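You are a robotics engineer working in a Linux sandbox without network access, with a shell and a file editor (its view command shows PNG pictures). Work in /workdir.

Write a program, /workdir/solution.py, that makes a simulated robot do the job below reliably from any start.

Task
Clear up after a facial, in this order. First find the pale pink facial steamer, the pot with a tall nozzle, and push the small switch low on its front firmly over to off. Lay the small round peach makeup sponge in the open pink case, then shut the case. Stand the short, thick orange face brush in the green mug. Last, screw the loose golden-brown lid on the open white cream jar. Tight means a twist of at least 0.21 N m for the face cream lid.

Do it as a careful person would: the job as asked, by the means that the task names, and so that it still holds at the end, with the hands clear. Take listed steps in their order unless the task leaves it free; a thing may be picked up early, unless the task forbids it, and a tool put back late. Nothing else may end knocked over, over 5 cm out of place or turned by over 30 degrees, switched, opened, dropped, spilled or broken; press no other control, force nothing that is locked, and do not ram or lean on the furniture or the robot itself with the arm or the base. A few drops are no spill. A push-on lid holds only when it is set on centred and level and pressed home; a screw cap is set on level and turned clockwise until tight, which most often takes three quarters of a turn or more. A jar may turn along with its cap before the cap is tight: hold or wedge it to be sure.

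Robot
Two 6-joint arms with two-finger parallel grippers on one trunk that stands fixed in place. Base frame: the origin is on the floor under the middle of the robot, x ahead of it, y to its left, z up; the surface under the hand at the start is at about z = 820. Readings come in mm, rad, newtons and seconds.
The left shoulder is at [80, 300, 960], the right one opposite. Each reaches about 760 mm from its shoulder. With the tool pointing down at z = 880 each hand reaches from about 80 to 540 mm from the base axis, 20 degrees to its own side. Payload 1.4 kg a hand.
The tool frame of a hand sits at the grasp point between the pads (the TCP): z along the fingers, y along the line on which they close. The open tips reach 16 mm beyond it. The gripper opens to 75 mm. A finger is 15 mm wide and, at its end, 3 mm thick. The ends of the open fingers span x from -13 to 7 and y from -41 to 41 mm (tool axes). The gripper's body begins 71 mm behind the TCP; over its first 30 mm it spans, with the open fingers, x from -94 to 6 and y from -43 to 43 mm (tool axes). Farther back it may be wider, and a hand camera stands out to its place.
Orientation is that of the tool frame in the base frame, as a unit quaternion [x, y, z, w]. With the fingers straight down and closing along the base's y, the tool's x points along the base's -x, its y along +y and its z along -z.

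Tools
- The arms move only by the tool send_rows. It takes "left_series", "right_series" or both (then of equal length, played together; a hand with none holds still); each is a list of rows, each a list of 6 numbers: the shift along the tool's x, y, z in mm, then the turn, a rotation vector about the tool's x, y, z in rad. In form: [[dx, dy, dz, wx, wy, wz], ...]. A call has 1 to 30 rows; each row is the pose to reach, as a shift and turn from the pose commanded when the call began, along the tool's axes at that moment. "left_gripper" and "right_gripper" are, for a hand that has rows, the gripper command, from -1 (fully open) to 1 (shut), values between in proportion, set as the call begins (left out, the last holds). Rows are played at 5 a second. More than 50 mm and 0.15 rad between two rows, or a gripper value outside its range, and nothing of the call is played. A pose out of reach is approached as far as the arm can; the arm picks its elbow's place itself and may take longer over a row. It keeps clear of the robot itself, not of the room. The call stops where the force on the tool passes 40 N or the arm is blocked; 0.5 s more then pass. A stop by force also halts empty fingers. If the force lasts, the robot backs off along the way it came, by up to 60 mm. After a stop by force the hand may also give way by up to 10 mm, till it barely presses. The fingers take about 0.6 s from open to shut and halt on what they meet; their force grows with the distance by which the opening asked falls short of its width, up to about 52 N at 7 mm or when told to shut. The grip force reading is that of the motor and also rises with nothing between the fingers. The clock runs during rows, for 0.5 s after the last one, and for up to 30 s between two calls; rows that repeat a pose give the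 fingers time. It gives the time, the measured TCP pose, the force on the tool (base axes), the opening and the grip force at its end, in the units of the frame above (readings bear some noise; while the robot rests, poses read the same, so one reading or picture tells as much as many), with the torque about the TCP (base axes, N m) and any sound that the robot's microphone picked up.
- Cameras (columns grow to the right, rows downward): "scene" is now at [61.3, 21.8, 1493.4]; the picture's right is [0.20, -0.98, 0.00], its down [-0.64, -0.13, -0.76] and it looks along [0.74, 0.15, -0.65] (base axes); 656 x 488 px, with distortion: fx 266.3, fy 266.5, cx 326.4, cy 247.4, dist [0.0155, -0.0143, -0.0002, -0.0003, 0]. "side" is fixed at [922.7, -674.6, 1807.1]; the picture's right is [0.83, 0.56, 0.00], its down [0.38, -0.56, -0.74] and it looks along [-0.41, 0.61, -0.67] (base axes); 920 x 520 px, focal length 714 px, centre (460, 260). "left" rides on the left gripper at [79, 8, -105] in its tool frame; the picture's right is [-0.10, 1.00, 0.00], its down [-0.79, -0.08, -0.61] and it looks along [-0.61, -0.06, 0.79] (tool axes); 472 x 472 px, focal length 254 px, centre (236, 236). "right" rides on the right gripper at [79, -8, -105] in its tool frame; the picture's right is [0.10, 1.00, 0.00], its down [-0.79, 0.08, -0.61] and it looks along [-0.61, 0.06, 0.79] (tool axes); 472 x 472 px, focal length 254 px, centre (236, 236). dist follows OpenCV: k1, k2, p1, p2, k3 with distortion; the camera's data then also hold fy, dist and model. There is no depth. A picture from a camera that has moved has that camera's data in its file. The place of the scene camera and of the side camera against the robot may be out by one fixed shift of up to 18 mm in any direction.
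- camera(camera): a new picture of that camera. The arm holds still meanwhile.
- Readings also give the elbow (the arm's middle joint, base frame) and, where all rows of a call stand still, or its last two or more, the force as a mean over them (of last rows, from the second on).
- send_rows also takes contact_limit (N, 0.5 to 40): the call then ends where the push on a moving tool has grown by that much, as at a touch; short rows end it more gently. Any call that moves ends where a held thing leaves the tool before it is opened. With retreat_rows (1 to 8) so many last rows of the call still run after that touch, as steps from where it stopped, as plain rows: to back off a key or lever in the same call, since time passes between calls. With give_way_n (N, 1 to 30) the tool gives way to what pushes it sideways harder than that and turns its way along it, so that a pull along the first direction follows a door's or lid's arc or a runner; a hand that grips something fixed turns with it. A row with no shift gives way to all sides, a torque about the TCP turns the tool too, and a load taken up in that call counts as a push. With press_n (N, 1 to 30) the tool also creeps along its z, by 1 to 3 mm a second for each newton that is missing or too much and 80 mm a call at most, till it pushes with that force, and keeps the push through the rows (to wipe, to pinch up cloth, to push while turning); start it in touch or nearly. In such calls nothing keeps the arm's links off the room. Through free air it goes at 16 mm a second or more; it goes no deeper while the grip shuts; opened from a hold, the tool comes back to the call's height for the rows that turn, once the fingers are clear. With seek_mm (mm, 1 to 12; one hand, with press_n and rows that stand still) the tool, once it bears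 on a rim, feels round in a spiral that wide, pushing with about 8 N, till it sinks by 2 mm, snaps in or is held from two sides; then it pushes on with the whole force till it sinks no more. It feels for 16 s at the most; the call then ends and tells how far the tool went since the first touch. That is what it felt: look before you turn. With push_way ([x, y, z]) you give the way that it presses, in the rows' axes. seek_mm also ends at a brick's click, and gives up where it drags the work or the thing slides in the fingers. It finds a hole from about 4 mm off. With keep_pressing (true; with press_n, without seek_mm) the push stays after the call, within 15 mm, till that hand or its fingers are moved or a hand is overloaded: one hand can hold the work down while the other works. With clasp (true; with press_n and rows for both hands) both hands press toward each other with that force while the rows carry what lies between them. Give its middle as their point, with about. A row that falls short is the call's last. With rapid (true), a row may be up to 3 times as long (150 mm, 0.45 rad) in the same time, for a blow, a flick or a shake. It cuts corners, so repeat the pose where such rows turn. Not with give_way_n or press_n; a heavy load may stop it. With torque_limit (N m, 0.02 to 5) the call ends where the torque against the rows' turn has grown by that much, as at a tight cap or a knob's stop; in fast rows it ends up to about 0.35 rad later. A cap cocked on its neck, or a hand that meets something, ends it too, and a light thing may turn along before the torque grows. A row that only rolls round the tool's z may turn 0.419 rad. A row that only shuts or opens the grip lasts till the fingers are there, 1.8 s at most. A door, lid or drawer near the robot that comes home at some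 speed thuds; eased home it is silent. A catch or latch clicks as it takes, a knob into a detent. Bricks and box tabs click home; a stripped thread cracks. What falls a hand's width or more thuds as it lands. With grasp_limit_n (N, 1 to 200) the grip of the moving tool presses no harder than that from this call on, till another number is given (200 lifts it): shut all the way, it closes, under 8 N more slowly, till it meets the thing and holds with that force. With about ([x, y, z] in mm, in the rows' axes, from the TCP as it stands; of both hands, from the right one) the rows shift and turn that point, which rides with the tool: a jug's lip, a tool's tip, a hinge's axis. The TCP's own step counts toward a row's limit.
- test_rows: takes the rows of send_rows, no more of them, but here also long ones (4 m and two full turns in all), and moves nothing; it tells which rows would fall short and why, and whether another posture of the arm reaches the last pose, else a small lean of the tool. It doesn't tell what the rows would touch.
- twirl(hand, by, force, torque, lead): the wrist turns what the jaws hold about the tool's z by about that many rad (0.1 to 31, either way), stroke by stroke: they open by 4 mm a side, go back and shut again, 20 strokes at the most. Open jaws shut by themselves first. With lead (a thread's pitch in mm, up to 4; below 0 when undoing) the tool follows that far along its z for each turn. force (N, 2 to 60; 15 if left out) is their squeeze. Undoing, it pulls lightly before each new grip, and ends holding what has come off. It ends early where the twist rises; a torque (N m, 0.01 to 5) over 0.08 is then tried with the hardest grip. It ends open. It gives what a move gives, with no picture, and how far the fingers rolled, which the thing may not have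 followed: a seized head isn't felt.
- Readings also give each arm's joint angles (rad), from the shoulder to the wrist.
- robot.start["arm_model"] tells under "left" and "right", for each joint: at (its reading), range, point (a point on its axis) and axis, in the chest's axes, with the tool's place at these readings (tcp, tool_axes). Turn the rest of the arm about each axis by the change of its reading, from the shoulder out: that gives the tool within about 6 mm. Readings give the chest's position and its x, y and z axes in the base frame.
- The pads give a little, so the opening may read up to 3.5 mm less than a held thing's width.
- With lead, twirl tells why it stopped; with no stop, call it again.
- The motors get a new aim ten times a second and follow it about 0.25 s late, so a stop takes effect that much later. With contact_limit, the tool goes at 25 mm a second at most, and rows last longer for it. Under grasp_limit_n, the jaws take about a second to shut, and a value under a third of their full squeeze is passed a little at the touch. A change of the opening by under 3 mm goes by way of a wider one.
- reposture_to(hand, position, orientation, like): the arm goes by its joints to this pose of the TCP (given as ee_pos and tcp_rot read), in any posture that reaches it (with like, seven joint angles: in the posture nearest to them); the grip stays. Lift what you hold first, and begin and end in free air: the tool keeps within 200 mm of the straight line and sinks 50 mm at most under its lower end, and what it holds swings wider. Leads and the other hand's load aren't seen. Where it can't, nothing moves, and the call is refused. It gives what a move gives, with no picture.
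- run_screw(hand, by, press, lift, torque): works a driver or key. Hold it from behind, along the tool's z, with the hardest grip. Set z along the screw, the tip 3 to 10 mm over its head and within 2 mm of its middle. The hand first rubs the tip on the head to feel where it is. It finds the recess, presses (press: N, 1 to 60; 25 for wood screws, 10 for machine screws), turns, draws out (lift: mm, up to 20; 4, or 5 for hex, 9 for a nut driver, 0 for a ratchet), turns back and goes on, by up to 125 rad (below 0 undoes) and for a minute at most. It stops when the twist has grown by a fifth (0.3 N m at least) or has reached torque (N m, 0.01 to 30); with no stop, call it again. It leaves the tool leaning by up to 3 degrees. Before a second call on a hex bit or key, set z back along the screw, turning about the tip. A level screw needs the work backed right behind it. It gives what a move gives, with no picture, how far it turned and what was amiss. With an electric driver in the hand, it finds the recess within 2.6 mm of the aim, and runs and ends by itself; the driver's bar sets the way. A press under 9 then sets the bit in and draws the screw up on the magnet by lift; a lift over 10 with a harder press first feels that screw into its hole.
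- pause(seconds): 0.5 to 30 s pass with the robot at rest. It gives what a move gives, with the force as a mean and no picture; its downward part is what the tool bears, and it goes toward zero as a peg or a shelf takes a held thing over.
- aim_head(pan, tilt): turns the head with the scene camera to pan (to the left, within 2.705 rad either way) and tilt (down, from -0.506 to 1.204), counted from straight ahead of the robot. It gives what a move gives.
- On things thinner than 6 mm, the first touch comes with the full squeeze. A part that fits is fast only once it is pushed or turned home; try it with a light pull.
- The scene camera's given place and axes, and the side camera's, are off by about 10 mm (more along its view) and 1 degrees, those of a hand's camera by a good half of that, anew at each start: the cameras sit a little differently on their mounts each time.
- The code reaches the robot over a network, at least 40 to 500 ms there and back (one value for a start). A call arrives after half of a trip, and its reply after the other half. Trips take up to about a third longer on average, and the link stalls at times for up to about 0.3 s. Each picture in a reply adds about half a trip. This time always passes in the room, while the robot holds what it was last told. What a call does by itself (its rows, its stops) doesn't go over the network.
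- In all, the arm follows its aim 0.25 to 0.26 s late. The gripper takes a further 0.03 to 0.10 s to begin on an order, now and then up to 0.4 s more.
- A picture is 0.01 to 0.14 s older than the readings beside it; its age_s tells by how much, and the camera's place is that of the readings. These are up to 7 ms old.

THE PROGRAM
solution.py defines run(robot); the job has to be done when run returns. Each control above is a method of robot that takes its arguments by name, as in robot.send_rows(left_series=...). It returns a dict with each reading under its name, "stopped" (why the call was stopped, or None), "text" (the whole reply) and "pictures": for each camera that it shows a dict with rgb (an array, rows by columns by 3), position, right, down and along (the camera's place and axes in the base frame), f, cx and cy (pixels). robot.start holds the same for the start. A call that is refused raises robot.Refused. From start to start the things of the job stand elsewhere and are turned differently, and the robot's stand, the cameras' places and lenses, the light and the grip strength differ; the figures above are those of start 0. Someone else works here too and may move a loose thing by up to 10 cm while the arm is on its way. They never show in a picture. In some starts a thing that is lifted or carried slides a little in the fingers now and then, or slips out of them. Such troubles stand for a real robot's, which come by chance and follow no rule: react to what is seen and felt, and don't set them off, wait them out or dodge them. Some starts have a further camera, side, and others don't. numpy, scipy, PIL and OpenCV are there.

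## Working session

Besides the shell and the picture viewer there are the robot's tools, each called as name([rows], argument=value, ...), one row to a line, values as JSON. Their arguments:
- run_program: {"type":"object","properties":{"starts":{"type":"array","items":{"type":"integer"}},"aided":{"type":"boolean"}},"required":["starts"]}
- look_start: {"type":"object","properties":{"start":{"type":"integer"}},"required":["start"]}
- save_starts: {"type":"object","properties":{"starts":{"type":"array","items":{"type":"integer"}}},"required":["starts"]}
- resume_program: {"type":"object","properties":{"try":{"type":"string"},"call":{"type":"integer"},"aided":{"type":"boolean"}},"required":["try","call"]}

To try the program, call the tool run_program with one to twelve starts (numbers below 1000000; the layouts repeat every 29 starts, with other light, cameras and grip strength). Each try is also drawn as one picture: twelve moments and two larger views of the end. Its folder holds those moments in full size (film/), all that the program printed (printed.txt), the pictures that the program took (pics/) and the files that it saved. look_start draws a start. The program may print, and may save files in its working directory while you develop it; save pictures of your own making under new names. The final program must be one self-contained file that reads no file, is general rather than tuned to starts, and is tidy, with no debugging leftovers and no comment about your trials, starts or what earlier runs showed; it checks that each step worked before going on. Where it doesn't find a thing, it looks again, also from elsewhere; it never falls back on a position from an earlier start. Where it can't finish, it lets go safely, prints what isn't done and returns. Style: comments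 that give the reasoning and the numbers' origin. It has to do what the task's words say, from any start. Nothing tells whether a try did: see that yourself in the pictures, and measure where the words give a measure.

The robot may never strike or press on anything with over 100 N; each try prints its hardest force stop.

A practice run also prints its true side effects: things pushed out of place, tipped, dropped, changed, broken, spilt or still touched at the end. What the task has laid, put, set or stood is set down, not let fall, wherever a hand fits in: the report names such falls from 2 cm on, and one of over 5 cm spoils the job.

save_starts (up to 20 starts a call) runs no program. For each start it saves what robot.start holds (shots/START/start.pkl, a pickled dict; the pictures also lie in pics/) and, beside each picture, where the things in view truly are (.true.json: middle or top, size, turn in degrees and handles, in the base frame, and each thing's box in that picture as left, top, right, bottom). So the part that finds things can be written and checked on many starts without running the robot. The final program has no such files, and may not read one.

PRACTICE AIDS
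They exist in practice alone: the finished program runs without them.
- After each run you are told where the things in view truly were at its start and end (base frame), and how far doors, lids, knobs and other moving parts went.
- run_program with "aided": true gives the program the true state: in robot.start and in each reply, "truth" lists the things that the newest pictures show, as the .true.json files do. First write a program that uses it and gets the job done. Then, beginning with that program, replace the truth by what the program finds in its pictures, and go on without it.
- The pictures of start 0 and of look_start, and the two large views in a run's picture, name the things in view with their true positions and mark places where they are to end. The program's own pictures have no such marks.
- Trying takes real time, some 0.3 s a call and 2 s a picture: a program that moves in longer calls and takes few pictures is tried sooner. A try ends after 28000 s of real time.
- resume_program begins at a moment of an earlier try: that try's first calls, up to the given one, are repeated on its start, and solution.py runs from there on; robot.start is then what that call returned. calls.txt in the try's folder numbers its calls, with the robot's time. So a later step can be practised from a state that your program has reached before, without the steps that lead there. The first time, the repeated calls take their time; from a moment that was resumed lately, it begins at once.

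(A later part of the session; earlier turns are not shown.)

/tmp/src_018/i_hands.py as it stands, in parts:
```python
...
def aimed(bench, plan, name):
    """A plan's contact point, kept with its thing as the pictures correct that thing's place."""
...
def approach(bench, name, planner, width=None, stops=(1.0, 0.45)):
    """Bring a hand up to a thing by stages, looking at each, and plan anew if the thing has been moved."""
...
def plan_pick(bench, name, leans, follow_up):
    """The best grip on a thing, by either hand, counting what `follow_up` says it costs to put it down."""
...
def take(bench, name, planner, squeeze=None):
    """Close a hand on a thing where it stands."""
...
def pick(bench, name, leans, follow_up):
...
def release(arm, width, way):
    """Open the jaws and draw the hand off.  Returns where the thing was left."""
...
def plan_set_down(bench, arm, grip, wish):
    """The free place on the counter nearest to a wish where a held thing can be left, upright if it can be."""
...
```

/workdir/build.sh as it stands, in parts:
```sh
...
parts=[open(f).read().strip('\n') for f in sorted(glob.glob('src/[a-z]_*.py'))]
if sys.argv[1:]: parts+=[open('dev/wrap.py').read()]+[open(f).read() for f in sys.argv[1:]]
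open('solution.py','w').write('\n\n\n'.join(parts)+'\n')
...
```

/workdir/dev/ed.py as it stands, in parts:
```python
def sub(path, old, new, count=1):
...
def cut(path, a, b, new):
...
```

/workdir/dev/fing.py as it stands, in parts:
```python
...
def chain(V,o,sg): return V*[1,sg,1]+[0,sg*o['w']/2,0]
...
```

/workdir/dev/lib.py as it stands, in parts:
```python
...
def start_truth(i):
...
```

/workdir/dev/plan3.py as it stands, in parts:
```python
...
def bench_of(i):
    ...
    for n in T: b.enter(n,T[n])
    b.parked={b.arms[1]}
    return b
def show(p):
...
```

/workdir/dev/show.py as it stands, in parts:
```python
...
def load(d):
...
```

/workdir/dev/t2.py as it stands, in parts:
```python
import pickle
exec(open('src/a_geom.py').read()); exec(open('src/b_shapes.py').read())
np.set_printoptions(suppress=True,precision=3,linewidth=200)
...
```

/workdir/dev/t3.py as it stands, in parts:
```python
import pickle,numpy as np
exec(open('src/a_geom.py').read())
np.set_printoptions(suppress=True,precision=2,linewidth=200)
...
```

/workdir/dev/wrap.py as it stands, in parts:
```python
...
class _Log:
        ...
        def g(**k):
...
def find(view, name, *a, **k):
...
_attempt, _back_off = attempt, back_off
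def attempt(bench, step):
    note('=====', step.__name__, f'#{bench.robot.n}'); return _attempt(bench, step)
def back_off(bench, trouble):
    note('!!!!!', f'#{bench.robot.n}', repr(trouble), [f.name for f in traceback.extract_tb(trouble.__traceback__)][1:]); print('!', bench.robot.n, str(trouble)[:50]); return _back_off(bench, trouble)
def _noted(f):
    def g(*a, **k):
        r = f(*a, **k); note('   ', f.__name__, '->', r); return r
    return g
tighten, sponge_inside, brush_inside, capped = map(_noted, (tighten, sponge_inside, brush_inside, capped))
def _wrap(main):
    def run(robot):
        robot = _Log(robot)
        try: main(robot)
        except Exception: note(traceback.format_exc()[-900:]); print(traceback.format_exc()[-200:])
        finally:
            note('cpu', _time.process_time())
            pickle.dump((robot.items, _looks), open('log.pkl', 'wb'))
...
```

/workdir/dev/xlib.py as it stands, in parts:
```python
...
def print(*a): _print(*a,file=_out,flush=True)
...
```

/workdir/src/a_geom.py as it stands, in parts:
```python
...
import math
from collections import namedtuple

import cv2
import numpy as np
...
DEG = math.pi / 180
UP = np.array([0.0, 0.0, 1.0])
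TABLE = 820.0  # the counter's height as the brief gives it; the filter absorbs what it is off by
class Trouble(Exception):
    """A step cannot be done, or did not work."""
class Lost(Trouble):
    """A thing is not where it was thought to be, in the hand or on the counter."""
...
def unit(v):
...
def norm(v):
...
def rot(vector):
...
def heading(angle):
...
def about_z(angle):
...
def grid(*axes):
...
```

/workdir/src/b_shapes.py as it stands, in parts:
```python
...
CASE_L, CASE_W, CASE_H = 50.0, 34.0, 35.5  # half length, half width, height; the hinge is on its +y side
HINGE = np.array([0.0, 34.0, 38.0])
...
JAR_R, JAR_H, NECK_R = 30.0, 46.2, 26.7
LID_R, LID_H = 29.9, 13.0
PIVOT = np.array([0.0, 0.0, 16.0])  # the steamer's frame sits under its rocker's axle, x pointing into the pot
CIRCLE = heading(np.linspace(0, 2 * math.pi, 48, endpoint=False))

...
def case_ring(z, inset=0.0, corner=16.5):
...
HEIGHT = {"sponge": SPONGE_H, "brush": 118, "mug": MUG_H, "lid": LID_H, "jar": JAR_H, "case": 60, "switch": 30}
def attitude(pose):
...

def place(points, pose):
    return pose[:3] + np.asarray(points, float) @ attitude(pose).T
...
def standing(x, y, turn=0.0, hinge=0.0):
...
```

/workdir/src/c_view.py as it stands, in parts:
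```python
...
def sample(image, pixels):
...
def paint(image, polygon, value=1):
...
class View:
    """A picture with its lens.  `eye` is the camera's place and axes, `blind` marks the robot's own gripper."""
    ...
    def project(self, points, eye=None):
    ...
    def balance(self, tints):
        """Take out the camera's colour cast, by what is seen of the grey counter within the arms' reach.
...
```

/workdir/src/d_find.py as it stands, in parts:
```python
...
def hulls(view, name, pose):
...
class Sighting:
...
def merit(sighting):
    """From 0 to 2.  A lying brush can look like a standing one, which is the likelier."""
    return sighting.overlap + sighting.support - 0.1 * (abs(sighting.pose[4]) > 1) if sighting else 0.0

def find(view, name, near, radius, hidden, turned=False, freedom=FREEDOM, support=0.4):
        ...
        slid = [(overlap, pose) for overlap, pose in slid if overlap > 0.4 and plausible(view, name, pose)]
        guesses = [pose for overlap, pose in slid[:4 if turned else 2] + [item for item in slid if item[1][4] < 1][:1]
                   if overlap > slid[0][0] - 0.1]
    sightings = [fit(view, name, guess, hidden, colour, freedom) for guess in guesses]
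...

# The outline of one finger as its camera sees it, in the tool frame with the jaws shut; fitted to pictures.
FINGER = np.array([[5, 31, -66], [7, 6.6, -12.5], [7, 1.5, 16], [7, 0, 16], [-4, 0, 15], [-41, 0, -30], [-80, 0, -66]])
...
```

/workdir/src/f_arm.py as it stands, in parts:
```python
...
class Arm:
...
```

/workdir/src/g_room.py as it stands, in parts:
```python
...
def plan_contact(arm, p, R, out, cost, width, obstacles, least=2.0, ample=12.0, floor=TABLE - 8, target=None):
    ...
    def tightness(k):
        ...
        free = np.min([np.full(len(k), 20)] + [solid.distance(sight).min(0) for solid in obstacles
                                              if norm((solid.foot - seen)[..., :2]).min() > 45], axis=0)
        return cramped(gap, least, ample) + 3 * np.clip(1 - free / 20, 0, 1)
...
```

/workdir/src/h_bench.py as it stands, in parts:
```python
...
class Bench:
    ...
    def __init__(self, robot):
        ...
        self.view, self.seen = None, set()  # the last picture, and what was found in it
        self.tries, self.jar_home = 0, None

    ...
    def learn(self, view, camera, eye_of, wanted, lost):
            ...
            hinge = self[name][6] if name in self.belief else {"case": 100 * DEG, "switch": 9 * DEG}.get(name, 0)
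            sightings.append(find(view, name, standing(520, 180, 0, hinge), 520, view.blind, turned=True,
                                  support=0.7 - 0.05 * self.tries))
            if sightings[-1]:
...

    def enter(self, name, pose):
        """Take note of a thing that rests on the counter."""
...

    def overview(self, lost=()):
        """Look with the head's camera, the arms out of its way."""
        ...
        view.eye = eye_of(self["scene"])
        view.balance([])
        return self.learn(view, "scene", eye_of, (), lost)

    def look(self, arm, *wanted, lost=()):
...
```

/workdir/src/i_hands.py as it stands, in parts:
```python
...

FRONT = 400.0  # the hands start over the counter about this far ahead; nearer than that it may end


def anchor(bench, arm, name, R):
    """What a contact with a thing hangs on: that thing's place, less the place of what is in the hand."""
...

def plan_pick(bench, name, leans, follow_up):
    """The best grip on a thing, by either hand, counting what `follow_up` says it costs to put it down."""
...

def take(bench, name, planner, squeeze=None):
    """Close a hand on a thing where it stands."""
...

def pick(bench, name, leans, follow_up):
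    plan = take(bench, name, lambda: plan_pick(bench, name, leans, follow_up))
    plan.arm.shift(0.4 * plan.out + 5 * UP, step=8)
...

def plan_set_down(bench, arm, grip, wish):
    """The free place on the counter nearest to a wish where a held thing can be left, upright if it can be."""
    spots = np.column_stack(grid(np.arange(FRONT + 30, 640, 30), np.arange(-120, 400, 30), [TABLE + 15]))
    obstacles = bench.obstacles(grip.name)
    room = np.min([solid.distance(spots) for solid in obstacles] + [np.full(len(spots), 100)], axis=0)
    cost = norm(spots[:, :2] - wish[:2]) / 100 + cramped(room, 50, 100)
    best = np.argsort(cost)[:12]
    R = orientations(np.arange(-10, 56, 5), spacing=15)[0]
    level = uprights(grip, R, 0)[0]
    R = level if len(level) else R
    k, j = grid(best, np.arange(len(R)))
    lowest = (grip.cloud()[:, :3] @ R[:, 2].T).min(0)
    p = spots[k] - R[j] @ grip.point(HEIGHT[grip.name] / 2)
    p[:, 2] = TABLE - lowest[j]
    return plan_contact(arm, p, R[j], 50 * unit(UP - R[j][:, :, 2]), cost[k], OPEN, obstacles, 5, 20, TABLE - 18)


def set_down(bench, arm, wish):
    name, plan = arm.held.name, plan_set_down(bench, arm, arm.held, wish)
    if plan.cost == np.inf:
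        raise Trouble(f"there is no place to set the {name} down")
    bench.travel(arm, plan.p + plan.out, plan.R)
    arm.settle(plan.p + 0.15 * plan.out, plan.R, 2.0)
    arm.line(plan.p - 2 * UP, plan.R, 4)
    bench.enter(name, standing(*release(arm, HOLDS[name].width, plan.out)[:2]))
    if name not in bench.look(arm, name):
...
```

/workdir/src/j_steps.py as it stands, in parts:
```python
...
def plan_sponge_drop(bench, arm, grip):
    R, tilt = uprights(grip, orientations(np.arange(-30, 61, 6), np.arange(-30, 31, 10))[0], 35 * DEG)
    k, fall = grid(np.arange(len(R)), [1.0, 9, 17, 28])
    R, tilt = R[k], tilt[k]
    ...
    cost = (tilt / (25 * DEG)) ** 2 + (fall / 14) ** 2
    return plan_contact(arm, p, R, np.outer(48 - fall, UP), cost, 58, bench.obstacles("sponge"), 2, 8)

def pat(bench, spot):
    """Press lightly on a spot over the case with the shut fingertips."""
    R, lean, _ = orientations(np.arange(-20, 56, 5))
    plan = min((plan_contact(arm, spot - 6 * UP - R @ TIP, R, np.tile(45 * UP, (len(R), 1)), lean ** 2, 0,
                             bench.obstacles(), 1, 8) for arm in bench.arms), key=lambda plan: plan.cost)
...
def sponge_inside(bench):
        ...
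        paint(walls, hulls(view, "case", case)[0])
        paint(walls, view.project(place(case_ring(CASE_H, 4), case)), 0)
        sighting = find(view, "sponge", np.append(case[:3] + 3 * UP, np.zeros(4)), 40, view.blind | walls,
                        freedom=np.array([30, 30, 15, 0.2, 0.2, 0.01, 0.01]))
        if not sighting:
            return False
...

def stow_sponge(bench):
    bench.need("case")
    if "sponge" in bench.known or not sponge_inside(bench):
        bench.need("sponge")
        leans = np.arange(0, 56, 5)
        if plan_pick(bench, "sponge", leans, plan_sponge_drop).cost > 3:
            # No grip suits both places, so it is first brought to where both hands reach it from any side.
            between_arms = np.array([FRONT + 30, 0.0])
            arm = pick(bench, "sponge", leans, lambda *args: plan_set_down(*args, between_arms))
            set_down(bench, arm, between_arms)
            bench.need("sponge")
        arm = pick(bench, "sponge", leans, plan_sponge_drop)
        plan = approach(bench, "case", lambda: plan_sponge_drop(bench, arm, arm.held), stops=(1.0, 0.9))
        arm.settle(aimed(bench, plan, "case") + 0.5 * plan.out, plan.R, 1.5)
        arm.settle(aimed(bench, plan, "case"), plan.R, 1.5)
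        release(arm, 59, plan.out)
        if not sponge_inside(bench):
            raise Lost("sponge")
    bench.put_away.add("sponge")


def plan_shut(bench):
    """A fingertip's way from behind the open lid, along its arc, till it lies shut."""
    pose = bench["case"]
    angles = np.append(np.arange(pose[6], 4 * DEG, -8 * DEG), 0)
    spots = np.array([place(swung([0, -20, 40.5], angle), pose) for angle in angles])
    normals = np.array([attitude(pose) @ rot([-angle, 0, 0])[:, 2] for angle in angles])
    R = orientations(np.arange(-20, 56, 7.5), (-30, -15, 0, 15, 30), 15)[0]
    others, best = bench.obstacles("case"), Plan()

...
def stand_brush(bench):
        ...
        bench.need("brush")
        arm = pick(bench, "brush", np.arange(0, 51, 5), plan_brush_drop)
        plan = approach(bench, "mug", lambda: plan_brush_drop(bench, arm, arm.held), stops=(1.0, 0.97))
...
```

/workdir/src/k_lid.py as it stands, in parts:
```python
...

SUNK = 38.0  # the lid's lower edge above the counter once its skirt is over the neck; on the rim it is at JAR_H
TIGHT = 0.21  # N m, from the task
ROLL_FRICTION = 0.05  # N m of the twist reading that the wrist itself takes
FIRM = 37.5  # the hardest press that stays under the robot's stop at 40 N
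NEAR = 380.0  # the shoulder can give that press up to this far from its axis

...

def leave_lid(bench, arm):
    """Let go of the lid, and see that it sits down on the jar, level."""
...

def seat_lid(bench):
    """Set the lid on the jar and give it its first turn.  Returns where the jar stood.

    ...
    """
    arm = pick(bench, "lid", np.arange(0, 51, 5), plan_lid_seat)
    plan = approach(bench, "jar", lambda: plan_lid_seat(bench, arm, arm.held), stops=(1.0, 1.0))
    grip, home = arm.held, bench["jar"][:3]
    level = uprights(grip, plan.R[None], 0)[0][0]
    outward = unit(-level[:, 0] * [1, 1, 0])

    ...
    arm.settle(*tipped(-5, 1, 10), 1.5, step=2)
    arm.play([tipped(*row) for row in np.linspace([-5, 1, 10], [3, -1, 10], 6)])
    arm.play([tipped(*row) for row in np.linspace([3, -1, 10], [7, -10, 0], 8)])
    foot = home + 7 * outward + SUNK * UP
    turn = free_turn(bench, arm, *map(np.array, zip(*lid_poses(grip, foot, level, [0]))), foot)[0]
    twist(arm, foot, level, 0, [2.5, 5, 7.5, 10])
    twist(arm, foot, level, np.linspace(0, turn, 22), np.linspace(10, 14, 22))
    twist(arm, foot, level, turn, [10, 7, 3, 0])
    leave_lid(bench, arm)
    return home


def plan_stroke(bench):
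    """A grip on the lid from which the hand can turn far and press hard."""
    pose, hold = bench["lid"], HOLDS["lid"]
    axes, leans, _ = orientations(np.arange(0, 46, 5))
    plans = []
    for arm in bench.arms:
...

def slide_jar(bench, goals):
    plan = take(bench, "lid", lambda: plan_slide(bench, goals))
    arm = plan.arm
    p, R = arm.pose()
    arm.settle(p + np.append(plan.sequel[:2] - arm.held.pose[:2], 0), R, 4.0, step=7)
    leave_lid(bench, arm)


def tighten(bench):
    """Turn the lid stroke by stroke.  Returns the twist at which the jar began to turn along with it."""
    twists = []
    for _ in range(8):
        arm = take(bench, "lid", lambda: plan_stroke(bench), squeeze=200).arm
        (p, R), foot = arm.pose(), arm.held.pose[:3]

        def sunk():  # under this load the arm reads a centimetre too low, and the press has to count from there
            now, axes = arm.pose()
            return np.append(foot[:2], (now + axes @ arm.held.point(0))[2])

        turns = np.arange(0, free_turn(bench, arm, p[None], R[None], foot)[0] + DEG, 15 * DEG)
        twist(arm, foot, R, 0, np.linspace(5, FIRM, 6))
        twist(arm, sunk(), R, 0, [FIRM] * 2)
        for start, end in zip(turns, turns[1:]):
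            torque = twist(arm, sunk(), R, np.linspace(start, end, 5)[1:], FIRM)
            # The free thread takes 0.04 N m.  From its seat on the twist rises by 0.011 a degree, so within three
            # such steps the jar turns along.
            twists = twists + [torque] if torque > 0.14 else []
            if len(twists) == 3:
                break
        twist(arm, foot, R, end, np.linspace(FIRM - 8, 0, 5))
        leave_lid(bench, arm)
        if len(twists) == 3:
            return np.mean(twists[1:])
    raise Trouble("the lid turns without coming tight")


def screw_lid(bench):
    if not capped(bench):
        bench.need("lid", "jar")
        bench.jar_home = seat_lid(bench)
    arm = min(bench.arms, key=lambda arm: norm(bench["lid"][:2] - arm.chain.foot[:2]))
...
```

View /workdir/v/a.png

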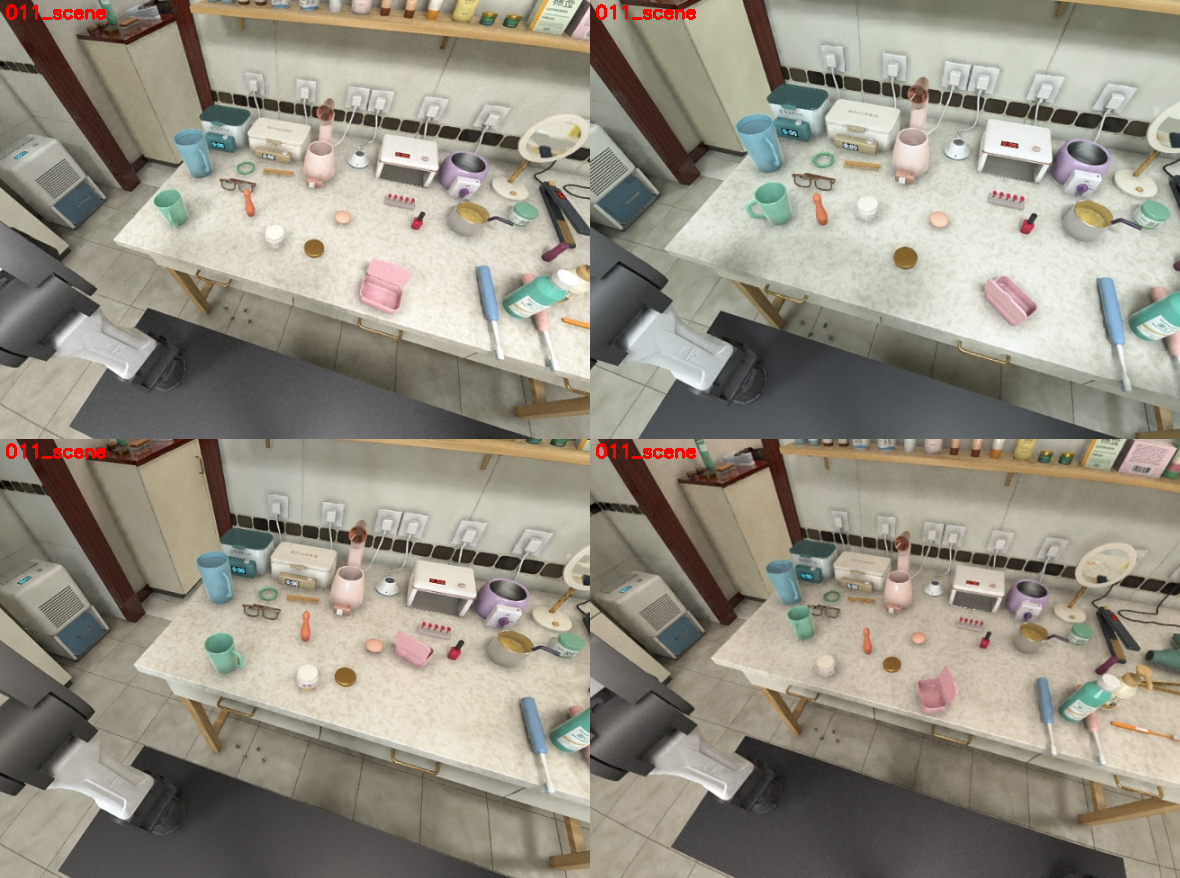

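```bash
cd /workdir && python3 dev/plan4.py
```

```text
 0 case [ 507. -102.] -140 direct 0.2l l40 r-21 shut 1.2r l35 r26 1s
 1 case [ 669. -133.] 63 direct INF relay INF shut 1.1r l43 r33 0s
 2 case [ 480. -116.] 171 direct 0.8l l45 r-20 shut 1.0r l34 r-14 2s
 3 case [ 452. -202.] -156 direct 0.7l l40 r-16 shut 1.1r l35 r24 2s
 4 case [423. -95.] -151 direct 0.1l l35 r-1 shut 1.1r l23 r11 1s
 5 case [485.  55.] -171 direct 0.3l l35 r-8 shut 1.1r l38 r-23 1s
 6 case [421. -46.] -163 direct 0.2l l35 r-8 shut 1.1r l31 r-5 1s
 7 case [474. -99.] -147 direct 0.3l l40 r-21 shut 1.3r l42 r23 1s
 8 case [430.  -5.] -154 direct 0.6l l45 r26 shut 1.1r l29 r-2 1s
 9 case [ 373. -110.] -97 direct 0.3l l40 r-21 shut 1.7r l49 r74 1s
10 case [ 464. -162.] 139 direct 1.1r l35 r3 shut 1.0r l34 r-42 2s
11 case [ 371. -161.] 52 direct 1.1r l35 r-3 shut 0.8l l31 r-59 5s
12 case [ 531. -162.] -169 direct 1.8l l45 r-20 shut 1.1r l29 r5 2s
13 case [399.  -7.] 13 direct 0.7r l45 r8 shut 0.7l l30 r44 2s
14 case [ 406. -160.] -37 direct 0.5r l40 r-12 shut 0.8l l42 r8 4s
15 case [445. -91.] -79 direct 0.3l l35 r2 shut 1.8l l55 r-45 1s
16 case [ 544. -143.] -39 direct 0.6r l45 r-1 shut 1.4l l60 r15 2s
17 case [427. -85.] -81 direct 0.4l l35 r-4 shut 1.7l l48 r-47 1s
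18 case [ 516. -146.] -121 direct 0.6r l45 r-1 shut 1.9r l49 r44 1s
19 case [ 538. -119.] -131 direct 0.6l l45 r-20 shut 1.6r l56 r37 1s
20 case [ 436. -146.] 149 direct 1.5r l40 r-1 shut 1.0r l30 r-35 3s
21 case [608. -79.] -140 direct 1.7l l45 r-20 shut 2.0r l56 r14 2s
22 case [589. -67.] 154 direct 4.1l l45 r-20 relay 0.4l l45 r-20 at [430. -30.] then 2.8r l20 r4 shut 1.1r l34 r-35 13s
23 case [441. -21.] 26 direct 1.5r l50 r33 shut 0.7l l34 r51 1s
24 case [372.  31.] 20 direct 0.4l l30 r-3 shut 0.7l l31 r45 2s
25 case [404.  43.] 167 direct 0.3l l35 r2 shut 1.0r l30 r-48 1s
26 case [402. -30.] -164 direct 0.2l l35 r-2 shut 1.0r l31 r-8 1s
27 case [514.  30.] 6 direct INF relay INF shut 0.7l l34 r25 0s
28 case [ 610. -125.] 28 direct 5.6r l50 r-7 relay 0.6l l50 r-21 at [430.   0.] then 2.6r l20 r1 shut 1.1l l60 r44 7s
```

```bash
cd /workdir && cat > dev/plan5.py <<'P'
from plan3 import *
for i in map(int,sys.argv[1:]):
    b=bench_of(i); print(i,{n:b[n][[0,1]].round() for n in sorted(b.known)}, np.degrees(b['case'][5]))
    R,lean,tilt=orientations(np.arange(-40,66,5),np.arange(-45,46,7.5),5); az=np.degrees(np.arctan2(-R[:,1,0],-R[:,0,0]))
    for what in('pick','drop'):
      for arm in b.arms:
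        for h in ((15,20) if what=='pick' else (18,26,34,45,60)):
            c=b['sponge' if what=='pick' else 'case'][:3]+h*UP; p=c-R@[0,0,7]
            k=np.flatnonzero(arm.reaches(p,R)&arm.reaches(p+[0,0,25],R))
            if not len(k): print(' ',what,arm.side,h,'unreachable'); continue
            obs=b.obstacles('sponge'); g=np.concatenate([clearance(arm,p[j],R[j],66 if what=='pick' else 58,obs,floor=TABLE-8) for j in np.array_split(k,len(k)//200+1)])
            ok=g>3; o=f'  {what} {arm.side} h{h} reach {len(k)} ok {ok.sum()}'
            if ok.any():
                kk=k[ok]; cost=abs(tilt[kk])*3-np.minimum(g[ok],12)/20
                for j in np.argsort(cost)[:3]: o+=f' | az{az[kk[j]]:.0f} l{math.degrees(lean[kk[j]]):.0f} t{math.degrees(tilt[kk[j]]):.0f} g{g[ok][j]:.0f}'
                o+=f' leans {np.degrees(lean[kk]).min():.0f}..{np.degrees(lean[kk]).max():.0f}'
            print(o,flush=True)
P
python3 dev/plan5.py 1 27 22 28
```

```text
1 {'brush': array([629., 193.]), 'case': array([ 669., -133.]), 'jar': array([473., 139.]), 'lid': array([520.,  40.]), 'mug': array([454., 387.]), 'sponge': array([660., -20.]), 'switch': array([777., 115.])} 62.667640507832324
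  pick left h15 reach 1422 ok 8 | az-59 l50 t7 g7 | az17 l50 t-15 g3 | az27 l50 t-15 g3 leans 50..50
  pick left h20 reach 1395 ok 35 | az-59 l50 t7 g12 | az-54 l50 t7 g4 | az-82 l50 t15 g8 leans 45..50
  pick right h15 reach 1945 ok 3 | az27 l50 t-15 g3 | az32 l50 t-15 g3 | az37 l50 t-15 g3 leans 50..50
  pick right h20 reach 1911 ok 11 | az27 l50 t-15 g7 | az32 l50 t-15 g5 | az40 l50 t-22 g4 leans 40..50
  drop left h18 reach 64 ok 0
  drop left h26 reach 60 ok 0
  drop left h34 reach 54 ok 0
  drop left h45 reach 46 ok 0
  drop left h60 reach 37 ok 0
  drop right h18 reach 2784 ok 0
  drop right h26 reach 2747 ok 0
  drop right h34 reach 2708 ok 0
  drop right h45 reach 2624 ok 12 | az-33 l25 t30 g8 | az-26 l30 t30 g5 | az-38 l25 t30 g4 leans 10..30
  drop right h60 reach 2498 ok 96 | az-25 l35 t22 g5 | az-26 l30 t30 g12 | az-30 l35 t22 g4 leans -25..55
27 {'brush': array([498., 463.]), 'case': array([514.,  30.]), 'jar': array([351., 251.]), 'lid': array([470., 140.]), 'mug': array([486., 566.]), 'sponge': array([610.,  80.]), 'switch': array([727., 215.])} 6.34019174590991
  pick left h15 reach 3928 ok 18 | az100 l-35 t0 g11 | az100 l-40 t0 g8 | az92 l-25 t-7 g7 leans -40..50
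  pick left h20 reach 3894 ok 100 | az100 l-40 t0 g13 | az100 l-35 t0 g11 | az91 l-30 t-7 g12 leans -40..50
  pick right h15 reach 1758 ok 0
  pick right h20 reach 1737 ok 0
  drop left h18 reach 5788 ok 3 | az-92 l15 t7 g5 | az-87 l15 t7 g4 | az-91 l10 t7 g4 leans 10..15
  drop left h26 reach 5715 ok 25 | az-85 l20 t0 g6 | az-80 l20 t0 g4 | az-87 l15 t7 g9 leans 5..20
  drop left h34 reach 5655 ok 66 | az-85 l20 t0 g9 | az-80 l20 t0 g7 | az-75 l20 t0 g4 leans -5..20
  drop left h45 reach 5547 ok 224 | az-75 l20 t0 g8 | az-85 l25 t0 g5 | az-96 l10 t7 g14 leans -30..50
  drop left h60 reach 5378 ok 902 | az-85 l25 t0 g12 | az-80 l25 t0 g11 | az-75 l25 t0 g7 leans -40..65
  drop right h18 reach 4813 ok 8 | az95 l35 t0 g6 | az90 l35 t0 g6 | az95 l40 t0 g5 leans 30..40
  drop right h26 reach 4742 ok 35 | az90 l35 t0 g10 | az95 l40 t0 g9 | az90 l40 t0 g7 leans 30..55
  drop right h34 reach 4679 ok 130 | az95 l40 t0 g12 | az95 l45 t0 g12 | az90 l35 t0 g12 leans -20..55
  drop right h45 reach 4592 ok 544 | az100 l55 t0 g14 | az95 l45 t0 g15 | az95 l55 t0 g14 leans -35..60
  drop right h60 reach 4437 ok 2319 | az-80 l-40 t0 g16 | az-85 l-35 t0 g18 | az-85 l-25 t0 g20 leans -40..65
22 {'brush': array([475., 311.]), 'case': array([589., -67.]), 'jar': array([421., 180.]), 'lid': array([470.,  90.]), 'mug': array([402., 475.]), 'sponge': array([610.,  30.]), 'switch': array([727., 165.])} 153.94650468950906
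  pick left h15 reach 3348 ok 175 | az-55 l45 t0 g12 | az-60 l45 t0 g12 | az-65 l45 t0 g12 leans -35..50
  pick left h20 reach 3303 ok 577 | az-15 l35 t0 g15 | az-15 l40 t0 g14 | az-20 l40 t0 g17 leans -40..50
  pick right h15 reach 2538 ok 55 | az35 l40 t0 g12 | az30 l40 t0 g11 | az25 l40 t0 g10 leans 40..50
  pick right h20 reach 2509 ok 110 | az30 l40 t0 g15 | az25 l40 t0 g13 | az35 l45 t0 g13 leans -30..50
  drop left h18 reach 2448 ok 0
  drop left h26 reach 2381 ok 0
  drop left h34 reach 2327 ok 0
  drop left h45 reach 2251 ok 104 | az-80 l60 t0 g5 | az-75 l60 t0 g4 | az-75 l55 t0 g4 leans -5..60
  drop left h60 reach 2164 ok 879 | az-85 l65 t0 g10 | az-80 l65 t0 g8 | az-80 l60 t0 g8 leans -40..65
  drop right h18 reach 4317 ok 0
  drop right h26 reach 4248 ok 1 | az65 l20 t-15 g3 leans 20..20
  drop right h34 reach 4184 ok 11 | az65 l20 t-15 g9 | az70 l20 t-15 g6 | az76 l15 t-22 g6 leans 10..20
  drop right h45 reach 4097 ok 70 | az62 l25 t-15 g7 | az67 l25 t-15 g6 | az57 l25 t-15 g6 leans -5..30
  drop right h60 reach 3972 ok 292 | az64 l30 t-7 g9 | az59 l30 t-7 g5 | az69 l30 t-7 g5 leans -35..65
28 {'brush': array([447., 343.]), 'case': array([ 610., -125.]), 'jar': array([525., 229.]), 'lid': array([520.,  90.]), 'mug': array([548., 503.]), 'sponge': array([660.,  30.]), 'switch': array([777., 165.])} 28.106269820801877
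  pick left h15 reach 2052 ok 33 | az5 l50 t0 g7 | az-55 l50 t0 g7 | az-50 l50 t0 g7 leans 45..50
  pick left h20 reach 2023 ok 129 | az5 l50 t0 g12 | az-55 l50 t0 g12 | az-50 l50 t0 g12 leans -30..50
  pick right h15 reach 1302 ok 19 | az30 l50 t0 g7 | az1 l50 t7 g7 | az11 l50 t7 g7 leans 50..50
  pick right h20 reach 1273 ok 25 | az6 l50 t7 g12 | az44 l50 t-7 g12 | az49 l50 t-7 g12 leans 45..50
  drop left h18 reach 1026 ok 0
  drop left h26 reach 1003 ok 0
  drop left h34 reach 970 ok 0
  drop left h45 reach 930 ok 0
  drop left h60 reach 823 ok 0
  drop right h18 reach 4351 ok 0
  drop right h26 reach 4279 ok 2 | az-65 l20 t15 g3 | az-59 l15 t15 g3 leans 15..20
  drop right h34 reach 4212 ok 26 | az94 l50 t-7 g4 | az-60 l20 t15 g8 | az-65 l20 t15 g8 leans 0..50
  drop right h45 reach 4136 ok 252 | az80 l60 t0 g5 | az80 l55 t0 g5 | az80 l50 t0 g4 leans -30..60
  drop right h60 reach 3999 ok 1205 | az85 l65 t0 g9 | az80 l65 t0 g8 | az80 l60 t0 g7 leans -40..65
```

```bash
cd /workdir && python3 - <<'P'
import sys; sys.path.insert(0,'dev')
from ed import *
# --- counter edge
sub('src/d_find.py','# The outline of one finger as','''def counter_edge(view, eye):
    """How far ahead the counter begins: where the picture, followed toward the robot, first turns darker."""
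    x, y = np.meshgrid(np.arange(480, 200, -3), np.arange(-100, 450, 10))
    profile = np.median(sample(view.light, view.project(np.stack([x, y, np.full(x.shape, TABLE)], -1), eye)), axis=0)
    return x[0, 4 + np.argmax(profile[4:] < 0.92 * profile[:-4])]


# The outline of one finger as''')
sub('src/h_bench.py','''        view.balance([])
        return self.learn''','''        view.balance([])
        self.front = lambda: counter_edge(view, eye_of(self["scene"]))  # it gains from what is learnt later
        return self.learn''')
sub('src/h_bench.py',"self.tries, self.jar_home = 0, None","self.tries, self.front, self.jar_home = 0, None, None")
sub('src/g_room.py','.min() > 45], axis=0)','.min() > 25], axis=0)')
P
cat > dev/c14.py <<'P'
from lib import *
for f in sorted(glob.glob('runs/01[89]*/log.pkl')+glob.glob('runs/02*/log.pkl')):
    items,looks=pickle.load(open(f,'rb')); L=[l for l in looks if l['camera']=='scene'][0]
    v=View(items[L['n']][2]['pictures']['scene']); v.eye=L['eye']; v.balance([])
    T=start_truth(int(f.split('start')[1].split('/')[0]))
    x, y = np.meshgrid(np.arange(480, 200, -3), np.arange(-100, 450, 10))
    pr = np.median(sample(v.light, v.project(np.stack([x, y, np.full(x.shape, TABLE)], -1))), axis=0); r=pr[4:]/pr[:-4]; k=np.argmax(r<.92)
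    off=np.median([L['belief'][n][0]-T[n][0] for n in L['belief']])
    print(f.split('/')[1],'edge',counter_edge(v,v.eye),'off %.0f'%off,'sw-edge %.0f'%(T['switch'][0]-(counter_edge(v,v.eye)-off)),'min before %.2f'%r[:max(k-3,1)].min(),r[k:k+5])
P
python3 dev/c14.py
```

```text
Traceback (most recent call last):
  File "/workdir/dev/c14.py", line 8, in <module>
    off=np.median([L['belief'][n][0]-T[n][0] for n in L['belief']])
                                     ~^^^
KeyError: 'steamer'
```

```bash
cd /workdir && sed -i "s/for n in L\['belief'\]\])/for n in L['belief'] if n in T])/" dev/c14.py && python3 dev/c14.py
```

```text
018_start0 edge 318 off 2 sw-edge 411 min before 0.97 [0.89 0.82 0.81 0.82 0.86]
018_start1 edge 375 off 9 sw-edge 411 min before 0.98 [0.91 0.87 0.85 0.85 0.78]
018_start15 edge 327 off 15 sw-edge 415 min before 0.99 [0.85 0.82 0.8  0.85 0.91]
018_start2 edge 321 off 5 sw-edge 411 min before 0.98 [0.86 0.8  0.79 0.81 0.85]
019_start0 edge 318 off 3 sw-edge 412 min before 0.97 [0.89 0.83 0.81 0.82 0.87]
019_start1 edge 375 off 8 sw-edge 410 min before 0.98 [0.91 0.88 0.85 0.88 0.81]
019_start2 edge 324 off 10 sw-edge 413 min before 0.97 [0.88 0.81 0.78 0.79 0.83]
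019_start3 edge 282 off 13 sw-edge 408 min before 0.95 [0.84 0.79 0.77 0.8  0.91]
019_start5 edge 324 off 11 sw-edge 414 min before 0.98 [0.85 0.82 0.81 0.85 0.9 ]
019_start6 edge 321 off 8 sw-edge 414 min before 0.97 [0.87 0.82 0.79 0.79 0.85]
020_start1 edge 375 off 8 sw-edge 410 min before 0.98 [0.91 0.88 0.86 0.86 0.81]
020_start10 edge 321 off 7 sw-edge 413 min before 0.98 [0.86 0.83 0.83 0.87 0.92]
020_start11 edge 285 off 19 sw-edge 411 min before 0.97 [0.9  0.84 0.8  0.79 0.86]
020_start7 edge 324 off 6 sw-edge 409 min before 0.98 [0.91 0.81 0.77 0.77 0.81]
020_start8 edge 375 off 17 sw-edge 419 min before 0.98 [0.87 0.86 0.83 0.75 0.7 ]
020_start9 edge 315 off -2 sw-edge 410 min before 0.98 [0.86 0.8  0.77 0.8  0.87]
021_start11 edge 285 off 19 sw-edge 411 min before 0.97 [0.91 0.83 0.79 0.78 0.85]
021_start15 edge 327 off 16 sw-edge 416 min before 0.99 [0.86 0.81 0.81 0.86 0.9 ]
021_start20 edge 330 off 15 sw-edge 412 min before 0.97 [0.87 0.78 0.77 0.78 0.86]
021_start9 edge 315 off -3 sw-edge 409 min before 0.98 [0.88 0.81 0.78 0.78 0.86]
```

```bash
cd /workdir && python3 - <<'P'
import sys; sys.path.insert(0,'dev')
from ed import *
sub('src/i_hands.py','''FRONT = 400.0  # the hands start over the counter about this far ahead; nearer than that it may end


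''','')
cut('src/i_hands.py','def plan_pick(','def take(','''def plan_pick(bench, name, choices, follow_up):
    """The best grip on a thing among some orientations, counting what `follow_up` says it costs to put it down."""
    hold, pose = HOLDS[name], bench[name]
    (R, lean, tilt), pad = choices, hold.pad
    if lying(pose):  # a lying brush is taken across its length
        square = abs(R[:, :, 1] @ attitude(pose)[:, 2]) < 0.1
        R, lean, tilt, pad = R[square], lean[square], tilt[square], [0, 0, 9]
    p = place([0, 0, hold.height], pose) - R @ pad + np.outer(25 * abs(tilt), UP)  # the lower finger needs room
    out = 60 * unit(UP * 0.5 - R[:, :, 2])
    # Grips that hold the thing alike differ only in how easy they are to reach.
    alike = np.column_stack([np.round(R[:, :, 0] @ attitude(pose)[:, 2] * 4) * lying(pose), lean, tilt])
    plans = [plan_contact(arm, p[k], R[k], out[k], 0.3 * (arm in bench.parked) + 5 * abs(tilt[k]), hold.width,
                          bench.obstacles(name), least=3, ample=20, floor=TABLE - 18)
             for arm in bench.arms for k in ((alike == kind).all(1) for kind in np.unique(alike, axis=0))]
    total, k = cheapest(np.array([plan.cost for plan in plans]), batch=1, extra=lambda ks: [
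        follow_up(bench, plans[k].arm, Grip(name, pose, (plans[k].p, plans[k].R))).cost for k in ks])
    plans[k].cost = total
    return plans[k]


''')
sub('src/i_hands.py','''def pick(bench, name, leans, follow_up):
    plan = take(bench, name, lambda: plan_pick(bench, name, leans, follow_up))''','''def pick(bench, name, choices, follow_up):
    plan = take(bench, name, lambda: plan_pick(bench, name, choices, follow_up))''')
cut('src/i_hands.py','def plan_set_down(',None,'''def plan_set_down(bench, arm, grip, wish):
    """The free place on the counter nearest to a wish where a held thing can be left, much as it was found."""
    spots = np.column_stack(grid(np.arange(bench.front() + 90, 620, 30), np.arange(-180, 400, 30), [TABLE + 15]))
    obstacles = bench.obstacles(grip.name)
    room = np.min([solid.distance(spots) for solid in obstacles] + [np.full(len(spots), 200)], axis=0)
    cost = norm(spots[:, :2] - wish[:2]) / 100 + cramped(room, 50, 130)
    righting = np.cross(attitude(grip.pose)[:, 2], UP) * (not lying(grip.pose))  # it may have swung in the fingers
    R = about_z(np.arange(0, 360, 15) * DEG) @ rot(righting) @ grip.frame[1]
    k, j = grid(np.argsort(cost)[:12], np.arange(len(R)))
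    p = spots[k] - R[j] @ grip.point(HEIGHT[grip.name] / 2)
    p[:, 2] = TABLE - (grip.cloud()[:, :3] @ R[0, 2]).min()
    return plan_contact(arm, p, R[j], 50 * unit(UP - R[j][:, :, 2]), cost[k], OPEN, obstacles, 3, 20, TABLE - 18)


def set_down(bench, arm, wish):
    name, plan = arm.held.name, plan_set_down(bench, arm, arm.held, wish)
    if plan.cost == np.inf:
        raise Trouble(f"there is no place to set the {name} down")
    bench.travel(arm, plan.p + plan.out, plan.R)
    arm.line(plan.p + 0.15 * plan.out, plan.R, 12)
    arm.line(plan.p - 2 * UP, plan.R, 4)
    bench.enter(name, standing(*release(arm, HOLDS[name].width, plan.out)[:2]))
    if name not in bench.look(arm, name):
        bench.known.remove(name)
''')
sub('src/b_shapes.py','def place(points, pose):','''def lying(pose):
    return bool(abs(pose[4]) > 1)


def place(points, pose):''')
sub('src/b_shapes.py','LID_R, LID_H = 29.9, 13.0\n','LID_R, LID_H = 29.9, 13.0\nSUNK = 38.0  # the lid\'s lower edge above the counter once its skirt is over the neck; on the rim it is at JAR_H\n')
sub('src/k_lid.py','SUNK = 38.0  # the lid\'s lower edge above the counter once its skirt is over the neck; on the rim it is at JAR_H\n','')
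sub('src/d_find.py','0.1 * (abs(sighting.pose[4]) > 1) if','0.1 * lying(sighting.pose) if')
sub('src/d_find.py','''        guesses = [pose for overlap, pose in slid[:4 if turned else 2] + [item for item in slid if item[1][4] < 1][:1]
                   if overlap > slid[0][0] - 0.1]''','''        best = slid[:4 if turned else 2] + [item for item in slid if not lying(item[1])][:1]
        guesses = [pose for overlap, pose in best if overlap > slid[0][0] - 0.1]''')
cut('src/h_bench.py','    def enter(','    def overview','''    def resting(self, name):
        """The height on which a thing stands."""
        return TABLE + SUNK * (name == "lid" and "jar" in self.put_away)

    def enter(self, name, pose):
        """Take note of a thing that has been found."""
        down = lying(pose)
        self.belief.put(name, [*pose[:2], self.resting(name) + 15.5 * down, 0, 92 * DEG * down, *pose[5:]],
                        ON_COUNTER + np.array([0, 0, 3, 0, 0.05, 0, 0]) * down)
        self.known.add(name)

''')
sub('src/h_bench.py','''            sightings.append(find(view, name, standing(520, 180, 0, hinge), 520, view.blind, turned=True,
                                  support=0.7 - 0.05 * self.tries))''','''            near = np.array([520, 180, self.resting(name), 0, 0, 0, hinge])
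            sightings.append(find(view, name, near, 520, view.blind, turned=True, support=0.7 - 0.05 * self.tries))''')

# --- steps
sub('src/j_steps.py','[1.0, 9, 17, 28])','[1.0, 9, 17, 26, 35])')
sub('src/j_steps.py','''    R, lean, _ = orientations(np.arange(-20, 56, 5))
    plan = min((plan_contact(arm, spot - 6 * UP - R @ TIP, R, np.tile(45 * UP, (len(R), 1)), lean ** 2, 0,''','''    R = orientations(np.arange(-20, 56, 5), np.arange(-30, 31, 15))[0]
    plan = min((plan_contact(arm, spot - 6 * UP - R @ TIP, R, np.tile(45 * UP, (len(R), 1)), 1 + R[:, 2, 2], 0,''')
sub('src/j_steps.py','''        paint(walls, view.project(place(case_ring(CASE_H, 4), case)), 0)
''','''        paint(walls, view.project(place(case_ring(CASE_H, 4), case)), 0)
        if (view.eye[0] - place(HINGE, case)) @ attitude(case)[:, 1] > 0:  # seen from behind its lid
            paint(walls, hulls(view, "case", case)[1])
''')
cut('src/j_steps.py','def stow_sponge(','def plan_shut','''def stow_sponge(bench):
    bench.need("case")
    if "sponge" in bench.known or not sponge_inside(bench):
        bench.need("sponge")
        if norm(bench["sponge"][:2] - bench["case"][:2]) < CASE_L:  # it showed from elsewhere, and is in there
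            bench.known.remove("sponge")
        else:
            lay_sponge(bench)
    bench.put_away.add("sponge")


def lay_sponge(bench):
    level = orientations(np.arange(0, 56, 5))
    if plan_pick(bench, "sponge", level, plan_sponge_drop).cost > 3:
        # No grip suits both places, so it is first brought to where both hands reach it from any side.
        between_arms, any_way = np.array([400.0, 0.0]), orientations(np.arange(-40, 56, 5), np.arange(-16, 17, 8), 6)
        arm = pick(bench, "sponge", any_way, lambda *args: plan_set_down(*args, between_arms))
        set_down(bench, arm, between_arms)
        bench.need("sponge")
    arm = pick(bench, "sponge", level, plan_sponge_drop)
    plan = approach(bench, "case", lambda: plan_sponge_drop(bench, arm, arm.held), stops=(1.0, 0.9))
    arm.settle(aimed(bench, plan, "case") + 0.5 * plan.out, plan.R, 1.5)
    arm.settle(aimed(bench, plan, "case"), plan.R, 1.5)
    release(arm, 59, plan.out)
    if not sponge_inside(bench):
        raise Lost("sponge")


''')
sub('src/j_steps.py','np.outer(48 - fall, UP)','np.outer(np.maximum(48 - fall, 22), UP)')
sub('src/j_steps.py','pick(bench, "brush", np.arange(0, 51, 5), plan_brush_drop)','pick(bench, "brush", orientations(np.arange(0, 51, 5)), plan_brush_drop)')

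# --- lid
sub('src/k_lid.py',"FIRM = 37.5  # the hardest press that stays under the robot's stop at 40 N\nNEAR = 380.0","FIRM = 36.0  # a press that stays safely under the robot's stop at 40 N\nNEAR = 365.0")
cut('src/k_lid.py','def leave_lid(','def seat_lid','''@contextmanager
def on_jar(bench, arm):
    """For work with the lid on the jar.  Whatever happens, the lid is let go there, and then looked at."""
    try:
        yield
    finally:
        if arm.held:
            foot = release(arm, OPEN, 45 * unit(0.5 * UP - arm.pose()[1][:, 2]))
            bench.belief.put("lid", [*foot[:2], TABLE + SUNK, 0, 0, 0, 0], [10, 10, 6, 0.1, 0.1, 0.01, 0.01])
            bench.belief.put("jar", standing(*foot[:2]), ON_COUNTER)
            bench.known = bench.known - {"jar"} | {"lid"}
    if "lid" not in bench.look(arm, "lid") and "lid" not in bench.look(bench.inspect(bench["lid"][:3]), "lid"):
        raise Lost("lid")


''')
cut('src/k_lid.py','    arm = pick(bench, "lid", np','    plan = approach(bench, "jar"','''    if bench["lid"][2] < TABLE + 20:  # else an earlier try left it askew on the jar, which it hides
        bench.need("jar")
    arm = pick(bench, "lid", orientations(np.arange(0, 51, 5)), plan_lid_seat)
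    bench.known.add("jar")
''')
sub('src/k_lid.py','first turn.  Returns where the jar stood.','first turn.')
sub('src/k_lid.py','''    grip, home = arm.held, bench["jar"][:3]
''','''    grip, home = arm.held, bench["jar"][:3]
    bench.jar_home = bench.jar_home or [home]
''')
cut('src/k_lid.py','    arm.play([tipped(*row) for row in np.linspace([-5, 1, 10]','def plan_stroke','''    foot = home + 7 * outward + SUNK * UP
    turn = free_turn(bench, arm, *map(np.array, zip(*lid_poses(grip, foot, level, [0]))), foot)[0]
    with on_jar(bench, arm):
        arm.play([tipped(*row) for row in np.linspace([-5, 1, 10], [3, -1, 10], 6)])
        arm.play([tipped(*row) for row in np.linspace([3, -1, 10], [7, -10, 0], 8)])
        twist(arm, foot, level, 0, [2.5, 5, 7.5, 10])
        twist(arm, foot, level, np.linspace(0, turn, 22), np.linspace(10, 14, 22))
        twist(arm, foot, level, turn, [10, 7, 3, 0])
    if abs(bench["lid"][2] - TABLE - SUNK) > 4 or norm(bench["lid"][3:5]) > 5 * DEG:
        raise Trouble("the lid does not sit down on the jar")
    bench.put_away.add("jar")


''')
cut('src/k_lid.py','def slide_jar(',None,'''def slide_jar(bench, goals):
    plan = take(bench, "lid", lambda: plan_slide(bench, goals))
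    p, R = plan.arm.pose()
    with on_jar(bench, plan.arm):
        plan.arm.settle(p + np.append(plan.sequel[:2] - plan.arm.held.pose[:2], 0), R, 4.0, step=7)


def stroke(bench, arm, twists):
    """Press hard on the held lid and turn it in steps, keeping the run of high twists that it has borne."""
    (p, R), foot, force = arm.pose(), arm.held.pose[:3], FIRM - bench.tries
    turns = np.arange(0, free_turn(bench, arm, p[None], R[None], foot)[0] + DEG, 15 * DEG)

    def sunk():  # under this load the arm reads a centimetre too low, and the press has to count from there
        now, axes = arm.pose()
        return np.append(foot[:2], (now + axes @ arm.held.point(0))[2])

    twist(arm, foot, R, 0, np.linspace(5, force, 6))
    twist(arm, sunk(), R, 0, [force] * 2)
    for start, end in zip(turns, turns[1:]):
        torque = twist(arm, sunk(), R, np.linspace(start, end, 5)[1:], force)
        # The free thread takes 0.04 N m.  From its seat on the twist rises by 0.011 a degree, so within three
        # such steps the jar turns along.
        twists = twists + [torque] if torque > 0.14 else []
        if len(twists) == 3:
            break
    twist(arm, foot, R, end, np.linspace(force - 8, 0, 5))
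    return twists


def tighten(bench):
    """Turn the lid stroke by stroke.  Returns the twist at which the jar began to turn along with it."""
    twists = []
    for _ in range(8):
        arm = take(bench, "lid", lambda: plan_stroke(bench), squeeze=200).arm
        with on_jar(bench, arm):
            twists = stroke(bench, arm, twists)
        if len(twists) == 3:
            return np.mean(twists[1:])
    raise Trouble("the lid turns without coming tight")


def screw_lid(bench):
    """Cap the jar, slide it to where the arm can press hardest, tighten it there, and slide it back."""
    bench.need("lid")
    if "jar" not in bench.put_away:
        seat_lid(bench)
    if bench.twist < TIGHT:
        foot = min((arm.chain.foot for arm in bench.arms), key=lambda foot: norm(bench["lid"][:2] - foot[:2]))
        goals = foot + NEAR * heading(np.arange(-50, 51, 5) * DEG)
        goals[:, 0] = np.maximum(goals[:, 0], bench.front() + JAR_R + 25)
        goals = sorted(goals, key=lambda goal: norm(goal[:2] - bench["lid"][:2]) + 6 * norm(goal[:2] - foot[:2]))[:7]
        gain = norm(bench["lid"][:2] - foot[:2]) - norm(goals[0][:2] - foot[:2])
        if gain > 15 and plan_slide(bench, goals).cost < np.inf:
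            slide_jar(bench, goals)
        bench.twist = tighten(bench)
    if norm(bench["lid"][:2] - bench.jar_home[0][:2]) > 20:
        slide_jar(bench, bench.jar_home)
    if bench.twist < TIGHT:
        raise Trouble(f"the jar turns along at {bench.twist:.2f} N m")
''')
sub('src/h_bench.py',"self.tries, self.front, self.jar_home = 0, None, None","self.tries, self.front, self.jar_home, self.twist = 0, None, [], 0.0")
sub('src/a_geom.py','from collections import namedtuple\n','from collections import namedtuple\nfrom contextlib import contextmanager\n')
cut('src/l_job.py','def attempt(','def run(','''def attempt(bench, step):
    """Try a step up to six times.  Returns what went wrong the last time, or None if it is done."""
    last = None
    for bench.tries in range(6):
        try:
            if last:
                back_off(bench, last)
            return step(bench)
        except (Trouble, bench.robot.Refused) as trouble:
            last = trouble
    with suppress(Trouble, bench.robot.Refused):
        back_off(bench, last)
    return last


''')
sub('src/a_geom.py','import contextmanager\n','import contextmanager, suppress\n')
sub('dev/wrap.py','tighten, sponge_inside, brush_inside, capped = map(_noted, (tighten, sponge_inside, brush_inside, capped))','tighten, sponge_inside, brush_inside = map(_noted, (tighten, sponge_inside, brush_inside))')
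sub('dev/plan3.py',"    b.parked={b.arms[1]}","    b.parked={b.arms[1]}; b.front=lambda: T['switch'][0]-412")
P
cat > dev/plan4.py <<'P'
from plan3 import *
def sponge_plans(b):
    level=orientations(np.arange(0,56,5)); w=np.array([400,0.]); plans=[]
    p=plan_pick(b,'sponge',level,plan_sponge_drop); o=' direct '+show(p)
    if p.cost>3:
        p=plan_pick(b,'sponge',orientations(np.arange(-40, 56, 5), np.arange(-16, 17, 8), 6),lambda *a: plan_set_down(*a,w)); o+=' relay '+show(p)
        if p.cost<np.inf:
            g=Grip('sponge',b['sponge'],(p.p,p.R)); q=plan_set_down(b,p.arm,g,w); at=q.p+q.R@g.point(0); b.enter('sponge',standing(*at[:2])); plans+=[(p,72),(q,72)]
            p=plan_pick(b,'sponge',level,plan_sponge_drop); o+=f' at {at[:2].round()} then '+show(p)
    if p.cost<np.inf:
        g=Grip('sponge',b['sponge'],(p.p,p.R)); q=plan_sponge_drop(b,p.arm,g); plans+=[(p,72),(q,58)]
        o+=f" drop {show(q)} h{(q.p+q.R@g.point(14))[2]-TABLE:.0f} tilt {math.degrees(math.acos((q.R@g.axis())[2].clip(-1,1))):.0f}"
    return o,plans
if __name__=='__main__':
  for i in (map(int,sys.argv[1:]) if sys.argv[1:] else range(29)):
    b=bench_of(i); t=time.time()
    o=f"{i:2d} case {b['case'][:2].round()} {math.degrees(b['case'][5]):.0f}"+sponge_plans(b)[0]
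    b.known.discard('sponge'); o+=' shut '+show(plan_shut(b))
    print(o,f'{time.time()-t:.0f}s',flush=True)
P
python3 dev/plan4.py 1 27 22 28 12 21 23 0
```

```text
 1 case [ 669. -133.] 63 direct INF relay 2.3l l50 r-25 at [455. -90.] then 8.7r l30 r2 drop 8.4r l41 r-33 h47 tilt 30 shut 1.1r l43 r33 10s
27 case [514.  30.] 6 direct INF relay 3.6l l36 r101 at [405. -90.] then 1.0r l40 r-1 drop 0.7r l42 r54 h26 tilt 2 shut 0.7l l34 r25 13s
22 case [589. -67.] 154 direct 4.1l l45 r-20 relay 0.6l l45 r-24 at [405. -30.] then 4.0l l45 r3 drop 4.0l l55 r-42 h35 tilt 13 shut 1.1r l34 r-35 21s
28 case [ 610. -125.] 28 direct 5.2r l50 r-7 relay 1.4l l50 r25 at [455. -30.] then 3.1r l40 r-4 drop 2.8r l49 r78 h35 tilt 13 shut 1.1l l60 r44 10s
12 case [ 531. -162.] -169 direct 1.8l l45 r-20 drop 1.7l l54 r-19 h34 tilt 9 shut 1.1r l29 r5 2s
21 case [608. -79.] -140 direct 1.7l l45 r-20 drop 1.6l l54 r-4 h34 tilt 9 shut 2.0r l56 r14 2s
23 case [441. -21.] 26 direct 1.5r l50 r24 drop 0.8r l42 r82 h26 tilt 8 shut 0.7l l34 r51 2s
 0 case [ 507. -102.] -140 direct 0.2l l40 r-21 drop 0.2l l36 r-7 h18 tilt 4 shut 1.2r l35 r26 1s
```

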